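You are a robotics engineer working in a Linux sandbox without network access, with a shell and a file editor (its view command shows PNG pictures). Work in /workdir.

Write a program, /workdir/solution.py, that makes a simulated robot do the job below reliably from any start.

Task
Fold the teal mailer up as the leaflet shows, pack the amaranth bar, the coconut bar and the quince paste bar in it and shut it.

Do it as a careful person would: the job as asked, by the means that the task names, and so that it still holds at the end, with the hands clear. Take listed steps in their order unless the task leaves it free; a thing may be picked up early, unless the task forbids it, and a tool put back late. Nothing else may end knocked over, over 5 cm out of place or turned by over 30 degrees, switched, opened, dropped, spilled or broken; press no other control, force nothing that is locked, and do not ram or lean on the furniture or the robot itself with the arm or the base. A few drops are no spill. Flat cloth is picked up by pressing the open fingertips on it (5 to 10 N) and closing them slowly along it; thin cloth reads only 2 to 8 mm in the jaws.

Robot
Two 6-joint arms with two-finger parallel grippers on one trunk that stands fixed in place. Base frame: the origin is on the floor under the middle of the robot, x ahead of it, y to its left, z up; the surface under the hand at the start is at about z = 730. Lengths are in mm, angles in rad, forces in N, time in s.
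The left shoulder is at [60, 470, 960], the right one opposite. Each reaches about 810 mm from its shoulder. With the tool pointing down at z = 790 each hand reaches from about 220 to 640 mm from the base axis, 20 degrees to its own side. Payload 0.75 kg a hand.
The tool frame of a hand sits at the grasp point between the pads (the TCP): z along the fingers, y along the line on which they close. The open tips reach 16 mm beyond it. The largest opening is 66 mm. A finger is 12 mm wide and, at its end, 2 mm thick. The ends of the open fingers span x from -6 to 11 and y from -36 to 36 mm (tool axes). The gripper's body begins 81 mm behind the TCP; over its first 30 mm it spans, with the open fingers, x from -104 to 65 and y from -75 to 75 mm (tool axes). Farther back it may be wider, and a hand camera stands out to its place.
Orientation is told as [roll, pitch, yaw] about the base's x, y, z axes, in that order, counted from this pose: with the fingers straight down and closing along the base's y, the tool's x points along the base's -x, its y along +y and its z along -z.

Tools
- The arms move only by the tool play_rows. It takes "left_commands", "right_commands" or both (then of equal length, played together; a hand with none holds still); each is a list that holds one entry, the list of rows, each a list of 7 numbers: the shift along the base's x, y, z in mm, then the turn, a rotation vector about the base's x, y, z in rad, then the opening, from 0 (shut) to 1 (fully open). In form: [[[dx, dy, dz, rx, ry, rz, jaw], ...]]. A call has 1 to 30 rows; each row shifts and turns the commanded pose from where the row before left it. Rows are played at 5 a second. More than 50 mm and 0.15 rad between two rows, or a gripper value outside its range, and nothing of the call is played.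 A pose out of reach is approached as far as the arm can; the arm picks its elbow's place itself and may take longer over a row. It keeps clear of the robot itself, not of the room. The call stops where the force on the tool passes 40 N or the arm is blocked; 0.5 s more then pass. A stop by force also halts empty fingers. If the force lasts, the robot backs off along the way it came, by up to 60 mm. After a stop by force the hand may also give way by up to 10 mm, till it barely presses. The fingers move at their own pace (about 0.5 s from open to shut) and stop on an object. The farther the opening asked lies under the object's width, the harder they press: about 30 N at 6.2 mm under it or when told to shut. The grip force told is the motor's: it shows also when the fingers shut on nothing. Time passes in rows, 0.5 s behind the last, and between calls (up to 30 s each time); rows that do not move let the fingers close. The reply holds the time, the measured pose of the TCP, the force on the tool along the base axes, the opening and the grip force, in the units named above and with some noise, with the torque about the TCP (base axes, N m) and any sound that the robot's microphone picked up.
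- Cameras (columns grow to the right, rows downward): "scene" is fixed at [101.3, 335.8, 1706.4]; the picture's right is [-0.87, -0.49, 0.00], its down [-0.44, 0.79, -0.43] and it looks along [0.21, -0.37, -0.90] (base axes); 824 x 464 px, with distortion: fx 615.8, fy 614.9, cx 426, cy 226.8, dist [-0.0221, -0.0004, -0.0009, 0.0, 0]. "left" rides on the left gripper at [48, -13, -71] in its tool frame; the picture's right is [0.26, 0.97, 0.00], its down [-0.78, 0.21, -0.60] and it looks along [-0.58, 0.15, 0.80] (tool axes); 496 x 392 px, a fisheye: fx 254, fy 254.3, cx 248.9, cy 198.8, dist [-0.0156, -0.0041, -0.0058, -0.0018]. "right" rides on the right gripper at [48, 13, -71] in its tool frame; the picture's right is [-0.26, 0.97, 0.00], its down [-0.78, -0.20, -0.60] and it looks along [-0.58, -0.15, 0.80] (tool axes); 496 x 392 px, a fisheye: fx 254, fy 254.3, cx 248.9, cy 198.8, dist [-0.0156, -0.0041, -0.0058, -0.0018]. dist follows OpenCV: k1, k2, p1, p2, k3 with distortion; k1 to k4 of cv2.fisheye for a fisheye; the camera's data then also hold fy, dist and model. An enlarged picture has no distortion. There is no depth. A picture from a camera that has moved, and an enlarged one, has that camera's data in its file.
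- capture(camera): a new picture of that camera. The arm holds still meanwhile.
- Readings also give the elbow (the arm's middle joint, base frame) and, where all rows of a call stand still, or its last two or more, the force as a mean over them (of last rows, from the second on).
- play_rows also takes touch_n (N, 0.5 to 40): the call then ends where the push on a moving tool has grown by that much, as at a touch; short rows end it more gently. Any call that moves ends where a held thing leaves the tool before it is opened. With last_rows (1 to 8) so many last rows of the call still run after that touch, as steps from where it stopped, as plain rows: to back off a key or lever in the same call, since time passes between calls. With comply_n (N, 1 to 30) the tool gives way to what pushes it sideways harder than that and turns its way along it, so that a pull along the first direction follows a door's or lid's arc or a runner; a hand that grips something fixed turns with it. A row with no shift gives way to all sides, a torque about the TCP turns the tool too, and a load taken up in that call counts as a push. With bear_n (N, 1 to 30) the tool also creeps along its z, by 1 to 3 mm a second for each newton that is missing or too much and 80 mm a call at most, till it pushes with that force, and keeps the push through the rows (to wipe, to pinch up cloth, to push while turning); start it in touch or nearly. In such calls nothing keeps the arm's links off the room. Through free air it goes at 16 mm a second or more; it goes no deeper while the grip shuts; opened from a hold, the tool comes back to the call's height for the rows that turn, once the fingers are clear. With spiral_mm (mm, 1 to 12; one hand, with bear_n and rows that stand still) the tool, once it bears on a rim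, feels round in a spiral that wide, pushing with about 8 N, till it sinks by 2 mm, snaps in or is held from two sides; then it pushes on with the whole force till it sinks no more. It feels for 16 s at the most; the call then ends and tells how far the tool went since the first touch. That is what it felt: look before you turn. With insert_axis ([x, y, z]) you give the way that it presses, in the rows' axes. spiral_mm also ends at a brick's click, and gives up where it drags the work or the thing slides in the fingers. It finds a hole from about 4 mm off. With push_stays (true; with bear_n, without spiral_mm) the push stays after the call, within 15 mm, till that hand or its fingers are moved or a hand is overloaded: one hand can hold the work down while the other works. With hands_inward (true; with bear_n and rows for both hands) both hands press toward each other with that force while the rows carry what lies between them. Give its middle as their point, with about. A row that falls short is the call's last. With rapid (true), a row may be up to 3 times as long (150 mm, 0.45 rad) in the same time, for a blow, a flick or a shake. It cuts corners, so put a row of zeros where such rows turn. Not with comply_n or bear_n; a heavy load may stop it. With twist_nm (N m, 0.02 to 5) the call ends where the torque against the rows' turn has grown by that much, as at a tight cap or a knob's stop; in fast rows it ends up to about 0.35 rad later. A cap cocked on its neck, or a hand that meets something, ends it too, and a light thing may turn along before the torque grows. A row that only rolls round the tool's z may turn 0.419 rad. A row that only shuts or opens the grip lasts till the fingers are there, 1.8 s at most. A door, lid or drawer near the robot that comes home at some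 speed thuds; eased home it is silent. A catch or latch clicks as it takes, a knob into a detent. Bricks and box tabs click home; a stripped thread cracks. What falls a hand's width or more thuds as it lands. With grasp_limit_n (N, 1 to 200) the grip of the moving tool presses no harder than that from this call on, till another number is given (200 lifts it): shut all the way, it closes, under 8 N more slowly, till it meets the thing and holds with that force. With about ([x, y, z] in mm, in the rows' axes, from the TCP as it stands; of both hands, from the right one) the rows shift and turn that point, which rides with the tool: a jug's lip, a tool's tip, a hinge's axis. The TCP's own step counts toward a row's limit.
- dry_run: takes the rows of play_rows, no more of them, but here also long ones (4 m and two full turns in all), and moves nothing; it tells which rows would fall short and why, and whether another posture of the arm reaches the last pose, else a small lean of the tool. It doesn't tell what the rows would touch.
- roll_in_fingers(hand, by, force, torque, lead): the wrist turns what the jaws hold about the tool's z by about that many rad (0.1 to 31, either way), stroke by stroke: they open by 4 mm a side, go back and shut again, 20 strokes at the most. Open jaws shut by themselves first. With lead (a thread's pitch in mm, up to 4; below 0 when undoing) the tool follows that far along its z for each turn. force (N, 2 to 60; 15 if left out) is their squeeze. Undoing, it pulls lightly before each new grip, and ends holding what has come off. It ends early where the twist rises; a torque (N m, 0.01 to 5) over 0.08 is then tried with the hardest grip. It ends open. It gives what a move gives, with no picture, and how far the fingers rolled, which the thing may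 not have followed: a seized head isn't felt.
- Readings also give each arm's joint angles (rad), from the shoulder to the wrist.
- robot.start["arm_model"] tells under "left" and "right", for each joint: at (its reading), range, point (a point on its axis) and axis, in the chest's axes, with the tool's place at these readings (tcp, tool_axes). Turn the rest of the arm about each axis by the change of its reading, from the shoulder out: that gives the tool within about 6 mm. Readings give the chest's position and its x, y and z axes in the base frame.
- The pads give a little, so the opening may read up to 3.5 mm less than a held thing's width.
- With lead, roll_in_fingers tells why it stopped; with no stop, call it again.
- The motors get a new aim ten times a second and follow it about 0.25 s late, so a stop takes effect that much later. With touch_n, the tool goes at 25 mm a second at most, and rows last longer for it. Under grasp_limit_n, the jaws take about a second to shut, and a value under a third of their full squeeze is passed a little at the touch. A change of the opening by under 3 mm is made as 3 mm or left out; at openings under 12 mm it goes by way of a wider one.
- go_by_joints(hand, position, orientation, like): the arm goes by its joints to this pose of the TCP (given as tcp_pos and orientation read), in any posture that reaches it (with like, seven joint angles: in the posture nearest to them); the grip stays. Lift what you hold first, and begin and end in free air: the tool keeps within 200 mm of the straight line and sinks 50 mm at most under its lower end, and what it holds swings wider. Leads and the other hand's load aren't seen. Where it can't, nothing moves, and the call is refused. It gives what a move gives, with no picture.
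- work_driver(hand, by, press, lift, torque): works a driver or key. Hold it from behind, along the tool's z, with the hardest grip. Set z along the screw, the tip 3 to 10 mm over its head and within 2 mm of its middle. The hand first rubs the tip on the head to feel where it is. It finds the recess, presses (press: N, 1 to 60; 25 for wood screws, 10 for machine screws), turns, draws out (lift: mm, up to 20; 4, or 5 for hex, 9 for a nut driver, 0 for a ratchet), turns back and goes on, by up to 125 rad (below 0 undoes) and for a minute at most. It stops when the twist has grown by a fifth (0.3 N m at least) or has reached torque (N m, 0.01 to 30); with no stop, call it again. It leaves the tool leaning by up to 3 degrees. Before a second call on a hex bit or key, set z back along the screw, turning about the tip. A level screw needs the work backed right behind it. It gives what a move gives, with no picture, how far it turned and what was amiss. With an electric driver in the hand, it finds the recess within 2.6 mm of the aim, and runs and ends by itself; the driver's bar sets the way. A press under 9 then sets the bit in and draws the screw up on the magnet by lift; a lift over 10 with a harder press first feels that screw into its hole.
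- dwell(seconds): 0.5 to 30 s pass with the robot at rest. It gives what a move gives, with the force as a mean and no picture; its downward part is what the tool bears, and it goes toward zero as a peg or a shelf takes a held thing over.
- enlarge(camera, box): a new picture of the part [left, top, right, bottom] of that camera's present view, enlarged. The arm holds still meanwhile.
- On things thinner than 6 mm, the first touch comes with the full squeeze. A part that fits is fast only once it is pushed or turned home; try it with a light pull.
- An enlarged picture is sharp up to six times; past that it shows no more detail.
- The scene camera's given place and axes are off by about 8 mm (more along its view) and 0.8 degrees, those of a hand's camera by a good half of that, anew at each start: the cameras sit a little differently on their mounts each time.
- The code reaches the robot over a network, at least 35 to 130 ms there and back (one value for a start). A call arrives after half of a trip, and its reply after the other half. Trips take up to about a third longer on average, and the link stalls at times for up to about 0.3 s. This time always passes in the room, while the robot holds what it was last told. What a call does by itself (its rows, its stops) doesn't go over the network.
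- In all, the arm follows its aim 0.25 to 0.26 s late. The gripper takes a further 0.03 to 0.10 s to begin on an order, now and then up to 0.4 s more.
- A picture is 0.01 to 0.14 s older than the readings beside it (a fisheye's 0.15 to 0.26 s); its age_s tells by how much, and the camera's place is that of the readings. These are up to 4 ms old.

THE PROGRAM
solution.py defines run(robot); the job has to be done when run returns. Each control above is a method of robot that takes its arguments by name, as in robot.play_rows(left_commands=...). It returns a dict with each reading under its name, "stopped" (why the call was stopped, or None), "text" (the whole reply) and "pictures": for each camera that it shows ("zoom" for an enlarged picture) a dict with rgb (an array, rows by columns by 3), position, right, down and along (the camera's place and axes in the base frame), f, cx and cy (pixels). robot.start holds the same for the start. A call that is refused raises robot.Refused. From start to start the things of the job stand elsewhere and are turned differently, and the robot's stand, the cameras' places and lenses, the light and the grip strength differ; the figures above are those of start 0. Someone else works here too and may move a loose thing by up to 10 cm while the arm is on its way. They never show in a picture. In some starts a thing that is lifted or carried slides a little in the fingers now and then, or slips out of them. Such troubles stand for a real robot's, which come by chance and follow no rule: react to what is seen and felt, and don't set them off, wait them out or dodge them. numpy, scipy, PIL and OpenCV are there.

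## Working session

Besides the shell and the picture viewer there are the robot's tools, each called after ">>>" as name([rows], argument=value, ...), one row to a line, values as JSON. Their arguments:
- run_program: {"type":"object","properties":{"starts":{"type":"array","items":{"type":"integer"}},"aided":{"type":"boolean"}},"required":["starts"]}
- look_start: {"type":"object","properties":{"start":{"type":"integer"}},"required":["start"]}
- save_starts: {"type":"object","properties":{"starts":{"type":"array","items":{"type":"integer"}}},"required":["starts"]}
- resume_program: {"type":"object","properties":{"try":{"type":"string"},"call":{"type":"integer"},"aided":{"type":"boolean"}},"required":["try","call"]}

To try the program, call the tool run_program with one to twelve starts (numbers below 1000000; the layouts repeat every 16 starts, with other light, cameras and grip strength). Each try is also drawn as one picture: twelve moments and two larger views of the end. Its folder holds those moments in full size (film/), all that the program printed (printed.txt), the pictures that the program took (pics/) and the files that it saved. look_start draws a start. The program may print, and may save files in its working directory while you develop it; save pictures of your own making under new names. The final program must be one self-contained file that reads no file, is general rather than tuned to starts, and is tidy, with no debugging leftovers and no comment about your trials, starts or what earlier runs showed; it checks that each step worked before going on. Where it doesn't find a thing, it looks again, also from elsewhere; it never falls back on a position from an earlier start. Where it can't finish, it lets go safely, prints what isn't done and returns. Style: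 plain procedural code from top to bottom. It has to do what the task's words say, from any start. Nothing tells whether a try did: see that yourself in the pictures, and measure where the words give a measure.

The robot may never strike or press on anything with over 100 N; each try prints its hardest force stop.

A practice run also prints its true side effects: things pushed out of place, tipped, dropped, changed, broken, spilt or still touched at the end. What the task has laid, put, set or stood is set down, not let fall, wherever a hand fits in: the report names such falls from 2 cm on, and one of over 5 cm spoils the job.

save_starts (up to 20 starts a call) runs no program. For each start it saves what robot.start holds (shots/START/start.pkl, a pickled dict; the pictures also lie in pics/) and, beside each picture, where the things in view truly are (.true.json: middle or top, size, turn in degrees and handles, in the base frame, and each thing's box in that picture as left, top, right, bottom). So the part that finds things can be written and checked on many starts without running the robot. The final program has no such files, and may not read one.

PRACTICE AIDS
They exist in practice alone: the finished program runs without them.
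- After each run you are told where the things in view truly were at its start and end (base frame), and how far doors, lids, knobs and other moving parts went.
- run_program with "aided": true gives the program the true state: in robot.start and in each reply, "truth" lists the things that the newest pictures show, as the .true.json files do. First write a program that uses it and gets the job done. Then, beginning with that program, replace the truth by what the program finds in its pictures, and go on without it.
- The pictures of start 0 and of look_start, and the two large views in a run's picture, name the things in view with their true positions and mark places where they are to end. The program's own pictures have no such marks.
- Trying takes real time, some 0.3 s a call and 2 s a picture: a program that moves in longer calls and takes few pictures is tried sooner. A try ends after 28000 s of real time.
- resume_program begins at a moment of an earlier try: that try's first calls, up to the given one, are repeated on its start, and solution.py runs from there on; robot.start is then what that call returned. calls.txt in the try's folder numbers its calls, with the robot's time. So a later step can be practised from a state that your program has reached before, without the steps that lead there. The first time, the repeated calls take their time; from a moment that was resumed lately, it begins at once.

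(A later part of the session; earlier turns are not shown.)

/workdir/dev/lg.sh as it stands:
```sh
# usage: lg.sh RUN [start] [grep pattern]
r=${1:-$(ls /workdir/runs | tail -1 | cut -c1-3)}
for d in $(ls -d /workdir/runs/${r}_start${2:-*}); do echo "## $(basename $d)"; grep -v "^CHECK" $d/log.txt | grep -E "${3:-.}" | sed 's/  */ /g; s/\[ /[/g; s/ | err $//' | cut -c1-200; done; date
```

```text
truly, at the start (base frame, mm): teal mailer middle [412.0, -172.0, 731.0], turned -144.0 degrees; amaranth bar middle [414.0, 87.0, 738.0], turned -7.0 degrees; teal mailer inside top [414.0, -175.0, 733.0], turned -144.0 degrees; coconut bar middle [298.0, 120.0, 738.0], turned 11.0 degrees; quince paste bar middle [559.0, 105.0, 738.0], turned -37.0 degrees; teal mailer left front ear middle [448.0, -47.0, 731.0], turned to -0.0 degrees (shut 90.0, open 0.0); teal mailer right front ear middle [282.0, -167.0, 731.0], turned to -0.0 degrees (shut 90.0, open 0.0); teal mailer front wall middle [365.0, -106.0, 731.0], turned to 0.0 degrees (shut 90.0, open 0.0); teal mailer right outer wall middle [320.0, -238.0, 731.0], turned to -0.0 degrees (shut 90.0, open 0.0); teal mailer right wall top middle [294.0, -257.0, 731.0], turned to -0.0 degrees (shut 90.0, open 0.0); teal mailer right inner wall middle [268.0, -276.0, 731.0], turned to -0.0 degrees (shut 90.0, open 0.0); teal mailer right back ear middle [375.0, -296.0, 731.0], turned to 0.0 degrees (shut 90.0, open 0.0); teal mailer back wall middle [459.0, -238.0, 731.0], turned to -0.0 degrees (shut 90.0, open 0.0); teal mailer left inner wall middle [556.0, -68.0, 731.0], turned to -0.0 degrees (shut 90.0, open 0.0); teal mailer left wall top middle [530.0, -86.0, 731.0], turned to -0.0 degrees (shut 90.0, open 0.0);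 teal mailer left outer wall middle [504.0, -106.0, 731.0], turned to -0.0 degrees (shut 90.0, open 0.0)
truly, at the end (base frame, mm): teal mailer middle [284.0, -55.0, 731.0], turned -91.0 degrees; amaranth bar middle [558.0, 107.0, 754.0], turned -37.0 degrees; teal mailer inside top [288.0, -55.0, 733.0], turned -91.0 degrees; coconut bar middle [555.0, 107.0, 770.0], turned -37.0 degrees; quince paste bar middle [559.0, 105.0, 738.0], turned -37.0 degrees; teal mailer right inner wall middle [280.0, -233.0, 732.0], turned to 0.0 degrees (shut 90.0, open 0.0); folded t-shirt middle [383.0, -485.0, 761.0], turned -89.0 degrees; teal mailer right wall top middle [281.0, -201.0, 732.0], turned to -0.0 degrees (shut 90.0, open 0.0); teal mailer left inner wall middle [288.0, 123.0, 732.0], turned to 0.0 degrees (shut 90.0, open 0.0); folded t-shirt middle [375.0, -493.0, 740.0], turned -91.0 degrees; teal mailer right back ear middle [361.0, -159.0, 732.0], turned to 0.1 degrees (shut 90.0, open 0.0); teal mailer right outer wall middle [281.0, -168.0, 732.0], turned to 0.0 degrees (shut 90.0, open 0.0); teal mailer left wall top middle [287.0, 91.0, 732.0], turned to -0.0 degrees (shut 90.0, open 0.0); teal mailer right lid wing middle [442.0, -152.0, 732.0], turned to 0.1 degrees (shut 90.0, open 0.0); teal mailer left outer wall middle [286.0, 58.0, 732.0], turned to 0.0 degrees (shut 90.0, open 0.0); teal mailer left back ear middle [366.0, 46.0, 732.0], turned to 0.0 degrees (shut 90.0, open 0.0)
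truly, parts that move: teal mailer left front ear turns from 90 (shut) to 0 (open) degrees: -0 at the start, -0 to -0 on the way, 0 at the end; teal mailer right front ear turns from 90 (shut) to 0 (open) degrees: -0 at the start, -0 to -0 on the way, 0 at the end; teal mailer front wall turns from 90 (shut) to 0 (open) degrees: 0 at the start, 0 to 0 on the way, 0 at the end; teal mailer right outer wall turns from 90 (shut) to 0 (open) degrees: -0 at the start, -0 to -0 on the way, 0 at the end; teal mailer right wall top turns from 90 (shut) to 0 (open) degrees: -0 at the start, -0.1 to -0 on the way, -0 at the end; teal mailer right inner wall turns from 90 (shut) to 0 (open) degrees: -0 at the start, -0 to 0.1 on the way, 0 at the end; teal mailer right back ear turns from 90 (shut) to 0 (open) degrees: 0 at the start, 0 to 0.1 on the way, 0.1 at the end; teal mailer back wall turns from 90 (shut) to 0 (open) degrees: -0 at the start, -0 to 0.1 on the way, 0.1 at the end
lift the lid off the table: the back wall has not come up
lift the lid off the table: the back wall has not come up
lift the lid off the table: the back wall has not come up
lift the lid off the table: the back wall has not come up

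start 38: the program ran to its end; ended at 1063 s after 570 calls; force stops 0; side effects: gift ate was dropped, not set down; quince paste bar was let fall 21 cm into its place; picture: runs/061_start38/film.png
truly, at the start (base frame, mm): teal mailer middle [335.0, -59.0, 731.0], turned -71.0 degrees; amaranth bar middle [461.0, 186.0, 738.0], turned 88.0 degrees; teal mailer inside top [339.0, -57.0, 733.0], turned -71.0 degrees; coconut bar middle [308.0, 216.0, 738.0], turned -100.0 degrees; quince paste bar middle [589.0, 168.0, 738.0], turned 136.0 degrees; teal mailer front wall middle [259.0, -85.0, 731.0], turned to 0.0 degrees (shut 90.0, open 0.0); teal mailer left front ear middle [227.0, 12.0, 731.0], turned to -0.0 degrees (shut 90.0, open 0.0); teal mailer left outer wall middle [299.0, 48.0, 731.0], turned to -0.0 degrees (shut 90.0, open 0.0); teal mailer left wall top middle [288.0, 79.0, 731.0], turned to -0.0 degrees (shut 90.0, open 0.0); teal mailer back wall middle [412.0, -32.0, 731.0], turned to -0.0 degrees (shut 90.0, open 0.0); teal mailer right front ear middle [293.0, -181.0, 731.0], turned to -0.0 degrees (shut 90.0, open 0.0); teal mailer left back ear middle [377.0, 64.0, 731.0], turned to 0.0 degrees (shut 90.0, open 0.0); teal mailer right outer wall middle [372.0, -166.0, 731.0], turned to -0.0 degrees (shut 90.0, open 0.0); teal mailer left inner wall middle [278.0, 109.0, 731.0], turned to -0.0 degrees (shut 90.0, open 0.0); teal mailer right wall top middle [383.0, -197.0, 731.0], turned to -0.0 degrees (shut 90.0, open 0.0); teal mailer right back ear middle [444.0, -130.0, 731.0], turned to 0.0 degrees (shut 90.0, open 0.0)
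truly, at the end (base frame, mm): teal mailer middle [379.0, -33.0, 731.0], turned -89.0 degrees; amaranth bar middle [378.0, -32.0, 741.0], turned 91.0 degrees; teal mailer inside top [383.0, -33.0, 733.0], turned -89.0 degrees; coconut bar middle [379.0, 254.0, 738.0], turned 0.0 degrees; quince paste bar middle [336.0, 266.0, 754.0], turned -179.0 degrees; folded t-shirt middle [383.0, -385.0, 761.0], turned -89.0 degrees; folded t-shirt middle [375.0, -393.0, 740.0], turned -91.0 degrees; teal mailer right lid wing middle [455.0, -102.0, 840.0], turned to 95.9 degrees (shut 90.0, open 0.0); teal mailer right wall top middle [380.0, -113.0, 791.0], turned to 81.2 degrees (shut 90.0, open 0.0); teal mailer left lid wing middle [453.0, 39.0, 840.0], turned to 92.9 degrees (shut 90.0, open 0.0); teal mailer left wall top middle [378.0, 47.0, 791.0], turned to 85.0 degrees (shut 90.0, open 0.0); teal mailer right outer wall middle [381.0, -117.0, 761.0], turned to 89.6 degrees (shut 90.0, open 0.0); teal mailer right front ear middle [351.0, -114.0, 760.0], turned to 89.4 degrees (shut 90.0, open 0.0); teal mailer right inner wall middle [380.0, -109.0, 763.0], turned to 98.0 degrees (shut 90.0, open 0.0); teal mailer left outer wall middle [378.0, 51.0, 761.0], turned to 89.5 degrees (shut 90.0, open 0.0); teal mailer right back ear middle [410.0, -113.0, 760.0], turned to 89.4 degrees (shut 90.0, open 0.0)
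truly, parts that move: teal mailer front wall turns from 90 (shut) to 0 (open) degrees: 0 at the start, 0 to 140.6 on the way, 89.1 at the end; teal mailer left front ear turns from 90 (shut) to 0 (open) degrees: -0 at the start, -12 to 142.1 on the way, 89.4 at the end; teal mailer left outer wall turns from 90 (shut) to 0 (open) degrees: -0 at the start, -0 to 90.5 on the way, 89.5 at the end; teal mailer left wall top turns from 90 (shut) to 0 (open) degrees: -0 at the start, -0.6 to 91.9 on the way, 85 at the end; teal mailer back wall turns from 90 (shut) to 0 (open) degrees: -0 at the start, -0 to 91.1 on the way, 89.3 at the end; teal mailer right front ear turns from 90 (shut) to 0 (open) degrees: -0 at the start, -12 to 154 on the way, 89.4 at the end; teal mailer left back ear turns from 90 (shut) to 0 (open) degrees: 0 at the start, -9.6 to 153.1 on the way, 89.4 at the end; teal mailer right outer wall turns from 90 (shut) to 0 (open) degrees: -0 at the start, -0.1 to 90.5 on the way, 89.6 at the end
pack the second bar: a move was cut short (stopped in row 3 (left hand): the held thing left the tool; the commanded pose is now the measured one)
pack the second bar: the coconut bar is no longer where it was seen
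pack the second bar: the coconut bar is no longer where it was seen
pack the second bar: the coconut bar is no longer where it was seen
```

```bash
cd /workdir; sh dev/lg.sh 061 18 | sed -n '/STEP 2/,$p' | head -40;  sh dev/lg.sh 061 26 | sed -n '/STEP 2/,$p' | head -24; sh dev/lg.sh 061 20 | sed -n '/STEP 2/,/STEP 4/p'
```

```text
STEP 2 crease the tuck flap
[68 t=104] dragged 1 1 est (308,-69,-74) (303,-69,-74,t0) 
[75 t=114] dragged 1 1 est (299,-59,-83) (294,-58,-83,t0) 
[82 t=125] dragged 1 1 est (296,-61,-86) (291,-61,-86,t0) 
[89 t=135] dragged 1 1 est (293,-61,-88) (288,-61,-88,t0) 
[91 t=138] look l 98 0.85 [0 1 0] (288,-61,-88,t0)
[95 t=145] look r 89 0.99 [1 0 1] (288,-61,-88,t0)
[101 t=154] prising tuck=30 (281,-56,-91,t0) tip [30 215 32] miss [11 -1 -11] F [-1 14 2] w 66.0
[103 t=155] prised tuck=10 (281,-56,-91,t0) tip [19 234 42] miss [0 1 0] F [4 -10 1] w 65.7
[105 t=156] look r 108 0.95 [-8 8 1] (281,-56,-91,t0)
[111 t=166] bent tuck=110 (281,-56,-91,t0) tip [41 166 41] miss [2 -5 -7] F [-4 10 -3] w 66.0
[115 t=170] look r 87 0.92 [-1 0 1] (281,-56,-91,t0) tuck=58
STEP 3 lift the lid off the table
[118 t=174] look l 140 0.88 [0 3 -1] (279,-53,-90,t0)
[122 t=178] look r 196 0.92 [3 0 1] (279,-52,-91,t0)
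[128 t=188] prising tuck=20 (279,-52,-91,t0) tip [27 137 98] miss [2 -11 -12] F [-4 6 -1] w 65.7
[130 t=189] prised (279,-52,-91,t0) tip [28 165 105] miss [2 1 -2] F [4 -7 0] w 65.7
[132 t=191] look r 174 0.81 [0 0 2] (279,-52,-91,t0) | err tuck=37
[135 t=198] bent tuck=8 (279,-52,-91,t0) tip [26 53 146] miss [1 -4 -4] F [-4 5 -1] w 65.7
[138 t=201] look r 162 0.76 [-1 -1 1] (279,-52,-91,t0) tuck=20 | err tuck=28
[138 t=201] AMISS lift the lid off the table | the back wall has not come up | at ['lift_back']
[147 t=215] look l 143 0.91 [0 1 -1] (278,-52,-91,t0)
[151 t=222] look r 199 0.93 [2 -1 1] (278,-51,-91,t0)
[156 t=232] prising (277,-51,-91,t0) tip [26 139 99] miss [1 -8 -10] F [-4 5 -2] w 65.7
[158 t=233] prised (277,-51,-91,t0) tip [26 166 107] miss [0 2 0] F [3 -6 0] w 65.7
[160 t=234] look r 208 0.92 [1 0 2] (277,-51,-91,t0)
[163 t=241] bent tuck=5 (277,-51,-91,t0) tip [26 54 145] miss [0 -2 -4] F [-3 5 -1] w 65.7
[166 t=244] look r 219 0.91 [0 0 1] (277,-51,-91,t0) tuck=18
[166 t=244] AMISS lift the lid off the table | the back wall has not come up | at ['lift_back']
[174 t=257] look l 140 0.89 [0 1 -1] (277,-51,-91,t0)
[178 t=264] look r 203 0.93 [1 -1 2] (277,-51,-91,t0)
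[184 t=274] prising (277,-51,-91,t0) tip [27 140 102] miss [2 -7 -8] F [-4 7 -1] w 65.7
[186 t=275] prised (277,-51,-91,t0) tip [28 167 105] miss [2 3 -2] F [4 -7 0] w 65.7
[188 t=276] look r 205 0.93 [1 0 2] (277,-51,-91,t0)
[191 t=284] bent tuck=0 (277,-50,-91,t0) tip [27 54 149] miss [1 -2 0] F [-5 5 0] w 65.7
[194 t=287] look r 217 0.9 [0 0 1] (277,-50,-91,t0) tuck=17
[194 t=287] AMISS lift the lid off the table | the back wall has not come up | at ['lift_back']
[202 t=300] look l 145 0.92 [0 1 -1] (277,-51,-91,t0)
[206 t=307] look r 202 0.93 [1 -1 2] (277,-50,-91,t0)
[212 t=317] prising (277,-50,-91,t0) tip [27 141 103] miss [1 -6 -7] F [-5 5 -2] w 65.7
STEP 2 crease the tuck flap
[70 t=104] dragged 0.5 0.5 est (388,-44,-160) (385,-43,-159,t0) 
[77 t=117] dragged 0.5 0.5 est (359,-35,-135) (356,-35,-133,t0) 
[84 t=130] dragged 1 1 est (298,-34,-98) (294,-35,-97,t0) 
[91 t=141] dragged 1 1 est (290,-48,-94) (287,-49,-93,t0) 
[98 t=151] dragged 1 1 est (287,-59,-91) (284,-60,-90,t0) 
[100 t=154] look l 86 0.85 [1 0 0] (284,-60,-90,t0)
[104 t=162] look r 117 0.98 [1 1 1] (283,-60,-90,t0)
[110 t=171] prising tuck=36 (278,-55,-92,t0) tip [28 215 37] miss [9 -2 -6] F [-4 16 2] w 66.1
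[112 t=172] prised tuck=13 (278,-55,-92,t0) tip [19 233 41] miss [1 0 -1] F [4 -7 0] w 65.5
[114 t=174] look r 85 0.85 [-5 6 1] (278,-55,-92,t0)
[118 t=180] bent tuck=131 (278,-55,-92,t0) tip [41 151 40] miss [2 -2 0] F [-3 7 0] w 65.8
[122 t=184] look r 79 0.92 [-2 0 1] (278,-55,-92,t0) tuck=70
STEP 3 lift the lid off the table
[125 t=188] look l 74 0.83 [1 1 1] (277,-53,-92,t0)
[129 t=193] look r 164 0.89 [2 1 1] (276,-52,-92,t0)
[135 t=203] prising tuck=23 (276,-52,-92,t0) tip [27 138 104] miss [1 -9 -6] F [-3 6 -3] w 65.5
[137 t=204] prised (276,-52,-92,t0) tip [26 164 106] miss [0 0 -2] F [3 -6 0] w 65.5
[139 t=206] look r 151 0.78 [1 0 2] (276,-52,-92,t0) | err tuck=46
[142 t=213] bent tuck=0 (276,-52,-92,t0) tip [26 55 149] miss [1 -2 0] F [-3 3 0] w 65.5
[145 t=216] look r 165 0.8 [-1 0 1] (276,-52,-92,t0) tuck=22 | err tuck=47
[145 t=216] AMISS lift the lid off the table | the back wall has not come up | at ['lift_back']
[158 t=236] dragged 1 1 est (288,-57,-91) (285,-59,-89,t0) 
[160 t=239] look l 96 0.87 [1 1 1] (285,-59,-89,t0)
STEP 2 crease the tuck flap
[68 t=101] dragged 1 1 est (305,-64,-81) (303,-66,-81,t0) 
[75 t=112] dragged 1 1 est (297,-61,-85) (295,-63,-85,t0) 
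[82 t=122] dragged 1 1 est (294,-63,-87) (292,-64,-87,t0) 
[84 t=125] look l 101 0.83 [1 0 -1] (292,-64,-87,t0)
[88 t=133] look r 117 0.98 [1 1 1] (291,-63,-87,t0)
[94 t=142] prising tuck=36 (286,-60,-89,t0) tip [26 216 37] miss [8 0 -6] F [-3 18 0] w 66.0
[96 t=143] prised tuck=13 (286,-60,-89,t0) tip [22 236 43] miss [4 3 1] F [5 -9 1] w 66.0
[98 t=145] look r 95 0.89 [-4 6 1] (286,-60,-89,t0)
[102 t=151] bent tuck=126 (286,-60,-89,t0) tip [40 154 42] miss [1 1 2] F [-1 7 2] w 66.0
[106 t=156] look r 92 0.94 [-1 0 1] (286,-60,-89,t0) tuck=67
[110 t=162] bent tuck=140 (286,-60,-89,t0) tip [42 148 34] miss [3 2 0] F [-3 8 -1] w 66.0
[114 t=166] look r 88 0.96 [0 1 1] (286,-60,-89,t0) tuck=77
STEP 3 lift the lid off the table
[117 t=170] look l 143 0.86 [0 0 0] (285,-57,-89,t0)
[121 t=175] look r 166 0.91 [3 1 1] (284,-56,-89,t0)
[127 t=185] prising back=29 lid=13 (282,-55,-90,t0) tip [30 144 107] miss [4 -4 -2] F [-4 10 0] w 66.0
[129 t=186] prised back=16 lid=4 (282,-55,-90,t0) tip [28 164 106] miss [3 -1 -2] F [5 -6 0] w 66.0
[131 t=188] look r 183 0.9 [-1 2 2] (282,-55,-90,t0) back=8 lid=0
[134 t=195] bent back=70 lid=10 (281,-55,-90,t0) tip [27 56 149] miss [1 0 -1] F [-4 6 -1] w 66.0
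[137 t=198] look r 177 0.97 [0 -1 1] (281,-55,-90,t0) back=29 lid=1
STEP 4 raise the front
STEP 20 pack the second bar
[490 t=956] look l 138 0.91 [1 0 1] (381,-34,-90,t0)
[490 t=956] saw ama 0 true [531, 128, 738] -90 t0
[490 t=956] saw qui 0 true [604, 192, 738] -162 t0
[497 t=968] saw qui [605. 194. -1.] 18 1.29 true [604, 192, 738] -162 t0
 TEXT 501 stopped in row 3 (left hand): the held thing left the tool; the commanded pose is now the measured one
[501 t=975] AMISS pack the second bar | a move was cut short (stopped in row 3 (left hand): the held thing left the tool; the commanded pose is now the measured one) | at ['pack_bar', 'take_next_bar',
 TEXT 508 heard: thud
[510 t=991] look l 143 0.93 [0 -1 1] (381,-34,-90,t0)
[510 t=991] saw ama 0 true [531, 128, 738] -90 t0
[510 t=991] saw qui 0 true [347, 264, 8] 176 t0
[523 t=1010] AMISS pack the second bar | the quince paste bar is not to be seen | at ['pack_bar', 'take_next_bar', 'find_bars']
[533 t=1038] look l 139 0.91 [-1 1 1] (381,-34,-90,t0)
[533 t=1038] saw ama 0 true [531, 128, 738] -90 t0
[533 t=1038] saw qui 0 true [347, 264, 8] 176 t0
[546 t=1057] AMISS pack the second bar | the quince paste bar is not to be seen | at ['pack_bar', 'take_next_bar', 'find_bars']
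[556 t=1085] look l 146 0.94 [-1 0 1] (381,-34,-90,t0)
[556 t=1085] saw ama 0 true [531, 128, 738] -90 t0
[556 t=1085] saw qui 0 true [347, 264, 8] 176 t0
[569 t=1103] AMISS pack the second bar | the quince paste bar is not to be seen | at ['pack_bar', 'take_next_bar', 'find_bars']
FAILED 20
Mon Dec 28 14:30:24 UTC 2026
```

```bash
cd /workdir; sed -n '497,509p' runs/061_start20/calls.txt | cut -c1-260; sh dev/lg.sh 061 38 | sed -n '/STEP 19/,$p' | head -30; for s in 19 21; do sh dev/lg.sh 061 $s | sed -n '/STEP 1 /,/STEP 2/p'; done
```

```text
497 968.0 s capture
498 969.7 s play_rows
499 970.6 s play_rows
500 971.4 s play_rows
501 975.4 s play_rows
502 976.2 s go_by_joints
503 977.0 s go_by_joints
504 978.5 s play_rows
505 980.5 s play_rows
506 980.6 s capture
507 980.9 s enlarge
508 990.0 s play_rows
509 991.4 s play_rows
STEP 19 pack the first bar
[455 t=893] look l 92 0.98 [3 -7 0] (380,-33,-89,t0)
[455 t=893] saw ama 0 true [461, 186, 738] 88 t0
[455 t=893] saw coc 0 true [378, 255, 738] 0 t0
[455 t=893] saw qui 0 true [589, 168, 738] 136 t0
[462 t=902] saw ama [466. 183. -3.] 88 1.35 true [461, 186, 738] 88 t0
[467 t=909] ama gripped true [461, 186, 738] 88 t0 tip [465. 181. 733.] w 34.4 g 5.0 (380,-33,-89,t0) 
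[473 t=919] ama down true [378, -32, 743] 91 t1 tip [382. -39. 736.] w 34.4 g 4.8 (380,-33,-89,t0) 
[476 t=923] ama left true [378, -32, 741] 91 t0 tip [382. -16. 821.] w 44.5 g 0.0 (379,-33,-89,t0) 
[478 t=924] look l 123 0.99 [0 -1 0] (379,-33,-89,t0)
[478 t=924] saw ama [384. -35. 7.] 91 1.35 true [378, -32, 741] 91 t0
[478 t=924] saw coc 0 true [378, 255, 738] 0 t0
[478 t=924] saw qui 0 true [589, 168, 738] 136 t0
STEP 20 pack the second bar
[482 t=929] look l 128 0.98 [1 0 0] (379,-33,-89,t0)
[482 t=929] saw coc 0 true [378, 255, 738] 0 t0
[482 t=929] saw qui 0 true [589, 168, 738] 136 t0
[489 t=938] saw qui [595. 165. -2.] 137 1.35 true [589, 168, 738] 136 t0
 TEXT 492 stopped in row 3 (left hand): the held thing left the tool; the commanded pose is now the measured one
[492 t=946] AMISS pack the second bar | a move was cut short (stopped in row 3 (left hand): the held thing left the tool; the commanded pose is now the measured one) | at ['pack_bar', 'take_next_bar',
 TEXT 499 heard: thud
[501 t=962] look l 130 0.98 [1 -1 0] (379,-33,-89,t0)
[501 t=962] saw coc 0 true [379, 254, 738] 0 t0
[501 t=962] saw qui 0 true [336, 266, 754] -179 t0
[516 t=983] saw coc 0.0 true [379, 254, 738] 0 t0
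[516 t=983] AMISS pack the second bar | the coconut bar is no longer where it was seen | at ['pack_bar', 'take_next_bar', 'take_bar']
[525 t=999] look l 127 0.96 [0 -1 0] (379,-33,-89,t0)
[525 t=999] saw coc 0 true [379, 254, 738] 0 t0
[525 t=999] saw qui 0 true [336, 266, 754] -179 t0
[540 t=1020] saw coc 0.0 true [379, 254, 738] 0 t0
STEP 1 make room on the table
[24 t=38] saw ama [471. 165. 0.] 98 1.34 true [469, 162, 738] -83 t0
[26 t=40] saw coc [373. 144. -1.] 134 1.34 true [371, 143, 738] 134 t0
[31 t=48] coc gripped true [312, 168, 738] 134 t0 tip [374. 142. 735.] w 24.8 g 0.1 (349,-111,-68,t0) 
[31 t=48] AMISS make room on the table | the coconut bar is not in the fingers | at ['clear_work_zone', 'move_bar', 'take_bar']
[44 t=64] saw ama [470. 166. 0.] 97 1.31 true [469, 162, 738] -83 t0
[46 t=67] saw coc [314. 167. -1.] 134 1.31 true [312, 168, 738] 134 t0
[51 t=74] coc gripped true [314, 169, 738] 134 t0 tip [317. 166. 732.] w 31.6 g 6.4 (349,-111,-68,t0) 
[56 t=80] coc down true [468, 169, 754] 97 t0 tip [470. 166. 748.] w 31.6 g 5.7 (349,-111,-68,t0) 
[59 t=84] coc left true [468, 169, 754] 97 t0 tip [470. 166. 835.] w 39.6 g 0.1 (349,-111,-68,t0) 
STEP 2 crease the tuck flap
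STEP 1 make room on the table
[24 t=41] saw coc [289. 166. 0.] 32 1.1 true [284, 167, 738] 32 t0
[29 t=48] coc gripped true [346, 137, 738] 33 t0 tip [289. 164. 734.] w 25.1 g 0.0 (339,-106,-55,t0) 
[29 t=48] AMISS make room on the table | the coconut bar is not in the fingers | at ['clear_work_zone', 'move_bar', 'take_bar']
[42 t=67] saw coc [352. 136. 1.] 32 1.16 true [346, 137, 738] 33 t0
[47 t=74] coc gripped true [347, 136, 738] 33 t0 tip [353. 136. 731.] w 31.6 g 5.1 (339,-106,-55,t0) 
[52 t=79] coc down true [314, 213, 740] 1 t0 tip [321. 212. 733.] w 31.6 g 5.0 (339,-106,-55,t0) 
[55 t=83] coc left true [314, 213, 738] 1 t0 tip [321. 213. 822.] w 39.6 g 0.0 (339,-106,-55,t0) 
STEP 2 crease the tuck flap
```

```bash
cd /workdir; sh dev/lg.sh 061 '*' 'gripped|down true|left true' | cut -c1-130; sh dev/lg.sh 061 20 | sed -n '/STEP 4/,/STEP 20/p' | grep -v "look" | cut -c1-150
```

```text
## 061_start18
[29 t=46] ama gripped true [428, 139, 738] 8 t0 tip [430. 139. 729.] w 34.5 g 6.2 (337,-115,-56,t0) 
[34 t=53] ama down true [536, 178, 741] -90 t1 tip [540. 181. 732.] w 34.5 g 6.1 (337,-115,-56,t0) 
[37 t=58] ama left true [536, 178, 738] -90 t0 tip [539. 182. 821.] w 44.4 g 0.0 (337,-115,-56,t0) 
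[48 t=73] coc gripped true [301, 149, 738] 9 t0 tip [306. 148. 733.] w 31.5 g 9.1 (337,-115,-56,t0) 
[53 t=78] coc down true [314, 213, 739] 0 t0 tip [319. 212. 733.] w 31.5 g 8.8 (337,-115,-56,t0) 
[56 t=82] coc left true [314, 213, 738] 0 t0 tip [321. 212. 824.] w 40.5 g 0.0 (337,-115,-56,t0) 
## 061_start19
[31 t=48] coc gripped true [312, 168, 738] 134 t0 tip [374. 142. 735.] w 24.8 g 0.1 (349,-111,-68,t0) 
[51 t=74] coc gripped true [314, 169, 738] 134 t0 tip [317. 166. 732.] w 31.6 g 6.4 (349,-111,-68,t0) 
[56 t=80] coc down true [468, 169, 754] 97 t0 tip [470. 166. 748.] w 31.6 g 5.7 (349,-111,-68,t0) 
[59 t=84] coc left true [468, 169, 754] 97 t0 tip [470. 166. 835.] w 39.6 g 0.1 (349,-111,-68,t0) 
## 061_start20
[29 t=45] ama gripped true [439, 148, 738] -96 t0 tip [439. 150. 732.] w 34.2 g 5.9 (347,-99,-66,t0) 
[34 t=51] ama down true [531, 128, 738] -90 t1 tip [531. 129. 732.] w 34.2 g 6.1 (347,-99,-66,t0) 
[37 t=55] ama left true [531, 128, 738] -90 t0 tip [534. 128. 820.] w 44.2 g 0.1 (347,-99,-66,t0) 
[48 t=70] coc gripped true [349, 191, 738] 164 t0 tip [352. 192. 732.] w 31.5 g 8.4 (347,-99,-66,t0) 
[53 t=77] coc down true [468, 148, 738] 91 t0 tip [469. 148. 732.] w 31.5 g 9.1 (347,-99,-66,t0) 
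[56 t=81] coc left true [469, 148, 738] 90 t0 tip [472. 148. 823.] w 40.5 g 0.1 (347,-99,-66,t0) 
[475 t=936] coc gripped true [469, 148, 738] 90 t0 tip [469. 148. 734.] w 31.5 g 8.0 (381,-34,-90,t0) 
[481 t=946] coc down true [378, -33, 741] 91 t0 tip [379. -33. 736.] w 31.5 g 8.2 (381,-34,-90,t0) 
[484 t=950] coc left true [378, -32, 741] 91 t0 tip [379. -9. 826.] w 40.5 g 0.1 (381,-34,-90,t0) 
## 061_start21
[29 t=48] coc gripped true [346, 137, 738] 33 t0 tip [289. 164. 734.] w 25.1 g 0.0 (339,-106,-55,t0) 
[47 t=74] coc gripped true [347, 136, 738] 33 t0 tip [353. 136. 731.] w 31.6 g 5.1 (339,-106,-55,t0) 
[52 t=79] coc down true [314, 213, 740] 1 t0 tip [321. 212. 733.] w 31.6 g 5.0 (339,-106,-55,t0) 
[55 t=83] coc left true [314, 213, 738] 1 t0 tip [321. 213. 822.] w 39.6 g 0.0 (339,-106,-55,t0) 
## 061_start25
[29 t=47] ama gripped true [537, 46, 738] 81 t0 tip [539. 33. 738.] w 34.9 g 6.1 (394,-193,-84,t0) 
[34 t=53] ama down true [507, 139, 738] 90 t0 tip [512. 127. 738.] w 34.9 g 6.0 (394,-193,-84,t0) 
[37 t=57] ama left true [508, 139, 738] 90 t0 tip [506. 176. 814.] w 43.8 g 0.0 (394,-193,-84,t0) 
[49 t=74] coc gripped true [418, 50, 738] -9 t0 tip [421. 47. 729.] w 31.5 g 7.3 (394,-193,-84,t0) 
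[54 t=81] coc down true [510, 138, 757] -91 t1 tip [514. 136. 748.] w 31.5 g 7.3 (394,-193,-84,t0) 
[57 t=85] coc left true [510, 138, 754] -90 t0 tip [513. 135. 838.] w 39.5 g 0.1 (394,-193,-84,t0) 
## 061_start26
[29 t=44] ama gripped true [548, 111, 738] -71 t0 tip [554. 107. 734.] w 34.4 g 5.4 (424,-62,160,t0) 
[34 t=50] ama down true [511, 124, 740] -29 t2 tip [518. 121. 736.] w 34.4 g 5.8 (424,-62,160,t0) 
[37 t=54] ama left true [512, 124, 738] -29 t0 tip [495. 135. 819.] w 43.4 g 0.1 (424,-62,160,t0) 
[50 t=71] coc gripped true [402, 127, 738] 141 t0 tip [407. 125. 734.] w 31.6 g 5.4 (424,-62,160,t0) 
[55 t=77] coc down true [507, 125, 754] 151 t0 tip [513. 122. 748.] w 31.6 g 4.9 (424,-62,160,t0) 
[58 t=81] coc left true [507, 125, 754] 151 t0 tip [512. 123. 840.] w 39.8 g 0.2 (424,-62,160,t0) 
## 061_start28
[29 t=49] qui gripped true [523, 119, 738] -54 t0 tip [526. 112. 732.] w 42.3 g 2.0 (313,-87,-76,t0) 
[34 t=57] qui down true [671, 253, 738] 1 t0 tip [678. 244. 735.] w 30.6 g 4.1 (313,-87,-76,t0) 
[37 t=62] qui left true [671, 253, 738] 1 t0 tip [640. 245. 813.] w 43.5 g 0.0 (313,-87,-76,t0) 
[48 t=80] ama gripped true [417, 148, 738] 25 t0 tip [418. 143. 735.] w 34.2 g 5.1 (313,-87,-76,t0) 
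[53 t=87] ama down true [571, 251, 738] 1 t0 tip [574. 244. 734.] w 34.2 g 5.1 (313,-87,-76,t0) 
[56 t=91] ama left true [571, 251, 738] 1 t0 tip [573. 244. 820.] w 44.4 g 0.1 (313,-87,-76,t0) 
## 061_start30
[31 t=50] ama gripped true [334, 77, 738] -99 t0 tip [342. 69. 734.] w 34.3 g 6.4 (438,-93,-130,t0) 
[36 t=58] ama down true [592, 141, 751] -21 t0 tip [605. 132. 746.] w 34.3 g 6.1 (438,-93,-130,t0) 
[39 t=62] ama left true [592, 141, 754] -21 t0 tip [578. 142. 829.] w 44.5 g 0.0 (438,-93,-130,t0) 
[52 t=81] coc gripped true [262, 123, 738] 108 t0 tip [270. 116. 735.] w 31.6 g 5.1 (438,-93,-130,t0) 
[57 t=90] coc down true [588, 142, 769] 160 t0 tip [599. 134. 765.] w 32.0 g 5.4 (438,-93,-130,t0) 
[60 t=94] coc left true [588, 142, 770] 160 t0 tip [576. 143. 850.] w 39.8 g 0.1 (438,-93,-130,t0) 
## 061_start33
[31 t=48] ama gripped true [414, 85, 738] -7 t0 tip [416. 86. 732.] w 34.2 g 5.5 (412,-172,-144,t0) 
[36 t=54] ama down true [557, 105, 754] -36 t0 tip [558. 105. 748.] w 34.2 g 5.6 (412,-172,-144,t0) 
[39 t=58] ama left true [557, 105, 754] -36 t0 tip [549. 112. 833.] w 44.2 g 0.0 (412,-172,-144,t0) 
[52 t=76] coc gripped true [299, 118, 738] 10 t0 tip [299. 119. 733.] w 31.3 g 8.6 (412,-172,-144,t0) 
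[57 t=83] coc down true [554, 104, 769] -37 t0 tip [554. 104. 764.] w 31.5 g 8.8 (412,-172,-144,t0) 
[60 t=87] coc left true [555, 107, 770] -37 t0 tip [544. 111. 851.] w 40.5 g 0.0 (412,-172,-144,t0) 
## 061_start38
[28 t=43] coc gripped true [314, 215, 738] -99 t0 tip [319. 210. 733.] w 31.5 g 6.4 (335,-59,-71,t0) 
[33 t=50] coc down true [378, 255, 739] 0 t0 tip [382. 251. 733.] w 31.5 g 5.8 (335,-59,-71,t0) 
[36 t=54] coc left true [378, 255, 738] 0 t0 tip [383. 250. 824.] w 39.5 g 0.0 (335,-59,-71,t0) 
[467 t=909] ama gripped true [461, 186, 738] 88 t0 tip [465. 181. 733.] w 34.4 g 5.0 (380,-33,-89,t0) 
[473 t=919] ama down true [378, -32, 743] 91 t1 tip [382. -39. 736.] w 34.4 g 4.8 (380,-33,-89,t0) 
[476 t=923] ama left true [378, -32, 741] 91 t0 tip [382. -16. 821.] w 44.5 g 0.0 (379,-33,-89,t0) 
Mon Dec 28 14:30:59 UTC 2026
STEP 4 raise the front
[146 t=216] dragged 1 1 est (371,-57,-90) (370,-59,-90,t0) 
[153 t=226] dragged 1 1 est (382,-59,-90) (380,-61,-90,t0) 
[166 t=248] prising front=4 (380,-61,-89,t0) tip [-15 -48 41] miss [12 16 -6] F [2 -1 -3] w 66.0
[168 t=250] prised (380,-61,-89,t0) tip [-26 -79 49] miss [0 1 3] F [-6 3 -2] w 66.0
[176 t=262] prising front=48 (380,-60,-90,t0) tip [-23 -59 44] miss [3 5 -3] F [-1 -7 -2] w 66.0
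[178 t=264] prised front=21 (380,-60,-90,t0) tip [-27 -80 46] miss [-1 1 0] F [-5 4 -2] w 66.0
[184 t=272] bent front=137 RFear=-4 LFear=-4 (380,-60,-90,t0) tip [36 14 44] miss [-2 0 0] F [5 -8 8] w 66.0
STEP 5 raise the back
[200 t=335] bent LBear=-5 lid=23 (376,-59,-89,t0) tip [13 -95 71] miss [2 3 -2] F [0 4 5] w 66.0
STEP 6 fold the right back ear
[218 t=410] bent back=65 RBear=150 (368,-55,-89,t0) tip [47 40 37] miss [-1 1 -1] F [5 -4 3] w 0.0
STEP 7 fold the right front ear
[228 t=438] bent RFear=144 (368,-54,-89,t0) tip [51 -25 36] miss [1 3 0] F [4 -2 2] w 0.0
STEP 8 fold the left back ear
[248 t=491] bent back=62 LBear=155 (368,-59,-90,t0) tip [-49 46 35] miss [-2 0 -4] F [-4 -3 3] w 0.0
STEP 9 fold the left front ear
[258 t=520] bent LFear=155 (368,-60,-90,t0) tip [-51 -29 34] miss [-1 2 -3] F [-6 0 3] w 0.0
STEP 10 set the back upright
STEP 11 raise the left side
[278 t=567] prising front=86 Ltop=12 Linner=43 (368,-62,-91,t0) tip [-161 -25 50] miss [0 2 -3] F [-9 -1 5] w 40.5
[280 t=569] prised Ltop=-1 Linner=16 (368,-62,-91,t0) tip [-181 -28 56] miss [-3 -1 0] F [5 4 -2] w 40.0
[285 t=578] up Louter=91 Ltop=10 Linner=34 (368,-62,-91,t0) tip [-34 -25 103] miss [1 0 -1] F [-7 -3 2] w 40.0
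STEP 12 roll the left side over
[294 t=595] landed Louter=91 Ltop=8 Linner=28 (367,-63,-91,t0) tip [-88 -16 79] miss [-1 1 -2] F [-7 -3 1] w 27.8
[296 t=597] plunge Ltop=22 Linner=41 (367,-63,-91,t0) tip [-81 -16 71] miss [2 1 -1] F [-5 -1 4] w 34.2
[298 t=598] plunge Ltop=52 (367,-63,-91,t0) tip [-76 -16 59] miss [1 1 -3] F [-4 -1 5] w 34.5
[300 t=600] plunge Louter=87 Ltop=79 Linner=43 (367,-63,-91,t0) tip [-79 -17 47] miss [-4 0 -3] F [2 1 7] w 34.5
[302 t=602] plunge LFear=89 LBear=89 Ltop=93 Linner=61 (367,-62,-91,t0) tip [-81 -21 35] miss [-2 -3 -7] F [-3 -3 4] w 29.5
[304 t=604] plunge Louter=89 Linner=69 (367,-62,-91,t0) tip [-80 -21 31] miss [-1 -4 -6] F [-2 -2 3] w 22.8
[306 t=606] plunge Linner=66 (367,-63,-91,t0) tip [-77 -21 25] miss [-1 -3 -4] F [-5 -3 3] w 25.8
[308 t=607] plunge (367,-63,-91,t0) tip [-73 -20 11] miss [-2 -2 -2] F [-8 -5 3] w 29.2
 TEXT 309 stopped in row 6 (left hand): the held thing left the tool; the commanded pose is now the measured one
[313 t=612] snapped Ltop=70 Linner=107 (367,-63,-91,t0) tip [-80 -20 11] miss [1 0 0] F [-2 -1 0] w 12.0
[318 t=619] pinch Ltop=75 (366,-63,-90,t0) tip [-81 -23 13] miss [-1 -3 -5] F [6 3 16] w 8.5
 TEXT 320 heard: click
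[322 t=623] pinch back=86 Ltop=84 Linner=96 (365,-62,-89,t0) tip [-82 -25 11] miss [-2 -5 -7] F [24 8 21] w 8.8
STEP 13 lean the lid clear of the right side
[335 t=656] bent back=83 lid=-17 tuck=66 (365,-66,-91,t0) tip [-30 54 176] miss [2 -3 2] F [-6 -8 0] w 0.0
STEP 14 raise the right side
[359 t=709] prising Router=9 Rtop=12 Rinner=34 (373,47,-92,t0) tip [157 -29 47] miss [-4 -2 -5] F [8 -2 2] w 39.8
[361 t=711] prised Router=0 Rtop=0 Rinner=14 (373,47,-92,t0) tip [181 -27 54] miss [3 0 -2] F [-4 2 -3] w 39.5
[366 t=720] up RFear=90 Rtop=13 Rinner=31 (373,47,-92,t0) tip [35 -23 102] miss [0 1 -1] F [8 -4 0] w 39.5
STEP 15 roll the right side over
[375 t=737] landed Router=90 RFear=90 Rtop=7 Rinner=22 (373,47,-92,t0) tip [90 -15 79] miss [3 2 -1] F [6 -3 1] w 28.2
[377 t=739] plunge Rtop=21 Rinner=34 (373,47,-92,t0) tip [82 -15 72] miss [-2 2 1] F [6 -1 3] w 34.8
[379 t=740] plunge Rtop=46 Rinner=37 (373,47,-92,t0) tip [77 -16 61] miss [1 1 -1] F [3 -1 6] w 35.2
[381 t=742] plunge Router=85 Rtop=82 Rinner=39 (373,47,-92,t0) tip [82 -17 46] miss [7 -1 -4] F [-2 1 8] w 35.2
[383 t=744] plunge Router=89 RBear=89 Rtop=98 Rinner=50 (373,47,-92,t0) tip [80 -19 36] miss [2 -2 -5] F [2 -1 5] w 27.5
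[385 t=746] plunge Rinner=62 (373,47,-92,t0) tip [80 -21 32] miss [0 -3 -5] F [3 -2 3] w 21.2
[387 t=748] plunge Rinner=58 (373,47,-92,t0) tip [76 -20 26] miss [0 -2 -4] F [6 -3 4] w 24.5
[389 t=750] plunge (373,47,-92,t0) tip [73 -19 12] miss [2 -1 -1] F [5 -2 3] w 29.2
 TEXT 390 stopped in row 6 (right hand): the held thing left the tool; the commanded pose is now the measured one
[394 t=755] snapped Rtop=70 Rinner=109 (373,47,-93,t0) tip [81 -22 13] miss [0 0 0] F [0 0 -1] w 13.8
 TEXT 397 heard: click
[399 t=761] pinch Rtop=83 Rinner=98 (372,47,-93,t0) tip [83 -23 11] miss [3 -3 -7] F [-12 6 16] w 8.8
STEP 16 fold the right wing
[415 t=794] bent front=88 lid=-5 Rwing=154 (377,31,-92,t0) tip [42 36 99] miss [3 -2 0] F [3 -5 2] w 0.0
STEP 17 fold the left wing
[436 t=842] bent Lwing=158 lid=-5 (374,28,-92,t1) tip [-36 37 100] miss [3 1 2] F [-3 -4 2] w 0.0
STEP 18 open the lid wide
[446 t=875] bent Lwing=98 lid=-81 (373,27,-92,t0) tip [-48 103 112] miss [2 -2 0] F [-2 -6 2] w 0.0
STEP 19 pack the first bar
[463 t=920] saw ama 0 true [531, 128, 738] -90 t0
[463 t=920] saw coc 0 true [469, 148, 738] 90 t0
[463 t=920] saw qui 0 true [604, 192, 738] -162 t0
[470 t=929] saw coc [469. 150. 0.] 90 1.33 true [469, 148, 738] 90 t0
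[475 t=936] coc gripped true [469, 148, 738] 90 t0 tip [469. 148. 734.] w 31.5 g 8.0 (381,-34,-90,t0) 
[481 t=946] coc down true [378, -33, 741] 91 t0 tip [379. -33. 736.] w 31.5 g 8.2 (381,-34,-90,t0) 
[484 t=950] coc left true [378, -32, 741] 91 t0 tip [379. -9. 826.] w 40.5 g 0.1 (381,-34,-90,t0) 
[486 t=952] saw ama 0 true [531, 128, 738] -90 t0
[486 t=952] saw coc [381. -32. 3.] 91 1.35 true [378, -32, 741] 91 t0
[486 t=952] saw qui 0 true [604, 192, 738] -162 t0
STEP 20 pack the second bar
```

```bash
cd /workdir; sh dev/lg.sh 060 '*' 'dragged|STEP [2345] |stopped' | grep -v "held thing" | cut -c1-150; sh dev/lg.sh 061 '3[038]' 'dragged' | cut -c1-100; diff /tmp/src_060/e_drag.py src/e_drag.py
```

```text
## 060_start17
STEP 2 crease the tuck flap
[74 t=117] dragged 0.5 0.5 est (349,-128,-123) (349,-128,-123,t0) 
[83 t=132] dragged 1 1 est (292,-78,-96) (292,-77,-96,t0) 
[92 t=146] dragged 1 1 est (290,-66,-90) (290,-65,-91,t0) 
STEP 3 lift the lid off the table
STEP 4 raise the front
 TEXT 143 stopped in row 12 (right hand): the force on the tool passed its limit at 50 N (the readings are from after the stop); the commanded pose is
[143 t=227] AMISS raise the front | a move was cut short (stopped in row 12 (right hand): the force on the tool passed its limit at 50 N (the readings
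[159 t=249] dragged 1 1 est (358,-48,-98) (358,-47,-98,t0) back=27
[168 t=262] dragged 1 1 est (379,-56,-91) (379,-55,-92,t0) 
STEP 5 raise the back
## 060_start22
STEP 2 crease the tuck flap
[51 t=80] dragged 1 1 est (303,-61,-86) (299,-59,-86,t0) 
[60 t=92] dragged 1 1 est (290,-57,-88) (286,-55,-88,t0) 
STEP 3 lift the lid off the table
STEP 4 raise the front
[118 t=179] dragged 1 1 est (355,-51,-95) (351,-50,-95,t0) 
[127 t=192] dragged 1 1 est (384,-57,-91) (380,-55,-91,t0) 
STEP 5 raise the back
## 060_start26
STEP 2 crease the tuck flap
[72 t=108] dragged 0.5 0.5 est (360,-56,-162) (356,-56,-161,t0) 
[81 t=123] dragged 0.5 0.5 est (317,-57,-138) (313,-57,-137,t0) 
[90 t=139] dragged 1 1 est (279,-60,-102) (274,-61,-101,t0) 
[99 t=153] dragged 1 1 est (285,-65,-92) (281,-65,-91,t0) 
STEP 3 lift the lid off the table
[133 t=204] dragged 1 1 est (274,-53,-93) (269,-55,-92,t0) 
[142 t=217] dragged 1 1 est (288,-60,-91) (283,-61,-89,t0) 
STEP 4 raise the front
[175 t=270] dragged 1 1 est (366,-56,-91) (362,-55,-90,t0) 
[184 t=283] dragged 1 1 est (386,-57,-89) (382,-56,-88,t0) 
[275 t=413] dragged 1 1 est (382,-56,-90) (378,-55,-89,t0) 
STEP 5 raise the back
## 060_start31
STEP 2 crease the tuck flap
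[32 t=53] dragged 1 1 est (280,-64,-97) (280,-64,-96,t0) 
[41 t=66] dragged 1 1 est (288,-65,-91) (288,-65,-90,t0) 
STEP 3 lift the lid off the table
STEP 4 raise the front
[99 t=154] dragged 1 1 est (354,-52,-96) (354,-51,-96,t0) 
[108 t=167] dragged 1 1 est (371,-55,-94) (371,-54,-93,t0) 
[117 t=180] dragged 1 1 est (383,-56,-90) (383,-55,-90,t0) 
STEP 5 raise the back
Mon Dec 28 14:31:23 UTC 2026
## 061_start30
[74 t=120] dragged 1 1 est (352,-70,-111) (346,-64,-110,t0) 
[81 t=132] dragged 1 1 est (317,-61,-100) (311,-57,-99,t0) 
[88 t=143] dragged 1 1 est (303,-60,-95) (297,-56,-94,t0) 
[95 t=152] dragged 1 1 est (296,-60,-93) (290,-56,-92,t0) 
[102 t=163] dragged 1 1 est (292,-61,-91) (285,-57,-90,t0) 
## 061_start33
[72 t=109] dragged 0.5 0.5 est (361,-114,-123) (360,-115,-123,t0) 
[79 t=121] dragged 1 1 est (300,-58,-95) (300,-58,-95,t0) 
[86 t=131] dragged 1 1 est (296,-59,-93) (296,-59,-93,t0) 
[93 t=142] dragged 1 1 est (294,-60,-92) (294,-59,-92,t0) 
[127 t=191] dragged 1 1 est (287,-59,-91) (287,-59,-91,t0) 
## 061_start38
[48 t=74] dragged 1 1 est (303,-61,-83) (299,-57,-83,t0) 
[55 t=84] dragged 1 1 est (296,-61,-86) (292,-57,-86,t0) 
[62 t=94] dragged 1 1 est (291,-61,-88) (287,-57,-89,t0) 
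[129 t=189] dragged 1 1 est (371,-57,-90) (367,-53,-90,t0) 
[136 t=198] dragged 1 1 est (382,-58,-90) (378,-54,-91,t0) 
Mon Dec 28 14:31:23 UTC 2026
6d5
< TRAILING = 9.                                   # how far a dragging fingertip stays behind its command
46a46
>     """Press the fingertips on their spots and lead them along their ways."""
48c48
<     play({hand: rows_to(hand, way[0] + 1.5 * UP, step=12) for hand, (way, _) in plan.items()})
---
>     play({hand: rows_to(hand, way[0] + 3 * UP, step=12) + rows_to(hand, push=-4 * UP) for hand, (way, _) in plan.items()})
51,56c51,56
<         last = way[-1] - way[-2]
<         slack = last * min(TRAILING, 3 * np.linalg.norm(way[-1] - way[0])) / (np.linalg.norm(last) + 1e-6)
<         shifts = [np.zeros(3)] * 5 + list(np.diff(way, axis=0)) + [slack / 2] * 2 + [np.zeros(3)]
<         rows[hand] = [[*map(float, shift), 0., 0., 0., 0.] for shift in shifts]
<     play(rows, bear_n=6)
<     play({hand: [[*map(float, 12 * UP - np.array(part[-2][:3]) * .5), 0., 0., 0., 0.]] * 5 for hand, part in rows.items()})
---
>         arms[hand].offset = arms[hand].offset + (way[0][2] - tip_pose(hand)[0][2]) * UP
>         pull = 2.5 * (way[-1] - way[0]) / (np.linalg.norm(way[-1] - way[0]) + 5)
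>         rows[hand] = rows_to(hand, way[0], push=-8 * UP, step=40) + [
>             row for tip in way[1:] for row in rows_to(hand, tip, push=pull - 8 * UP, step=40)]
>     play(rows)
>     play({hand: rows_to(hand, push=np.zeros(3)) + rows_to(hand, way[-1] + 60 * UP, step=20) for hand, (way, _) in plan.items()})
58c58
<         resync(hand)
---
>         arms[hand].offset = np.zeros(3)
```

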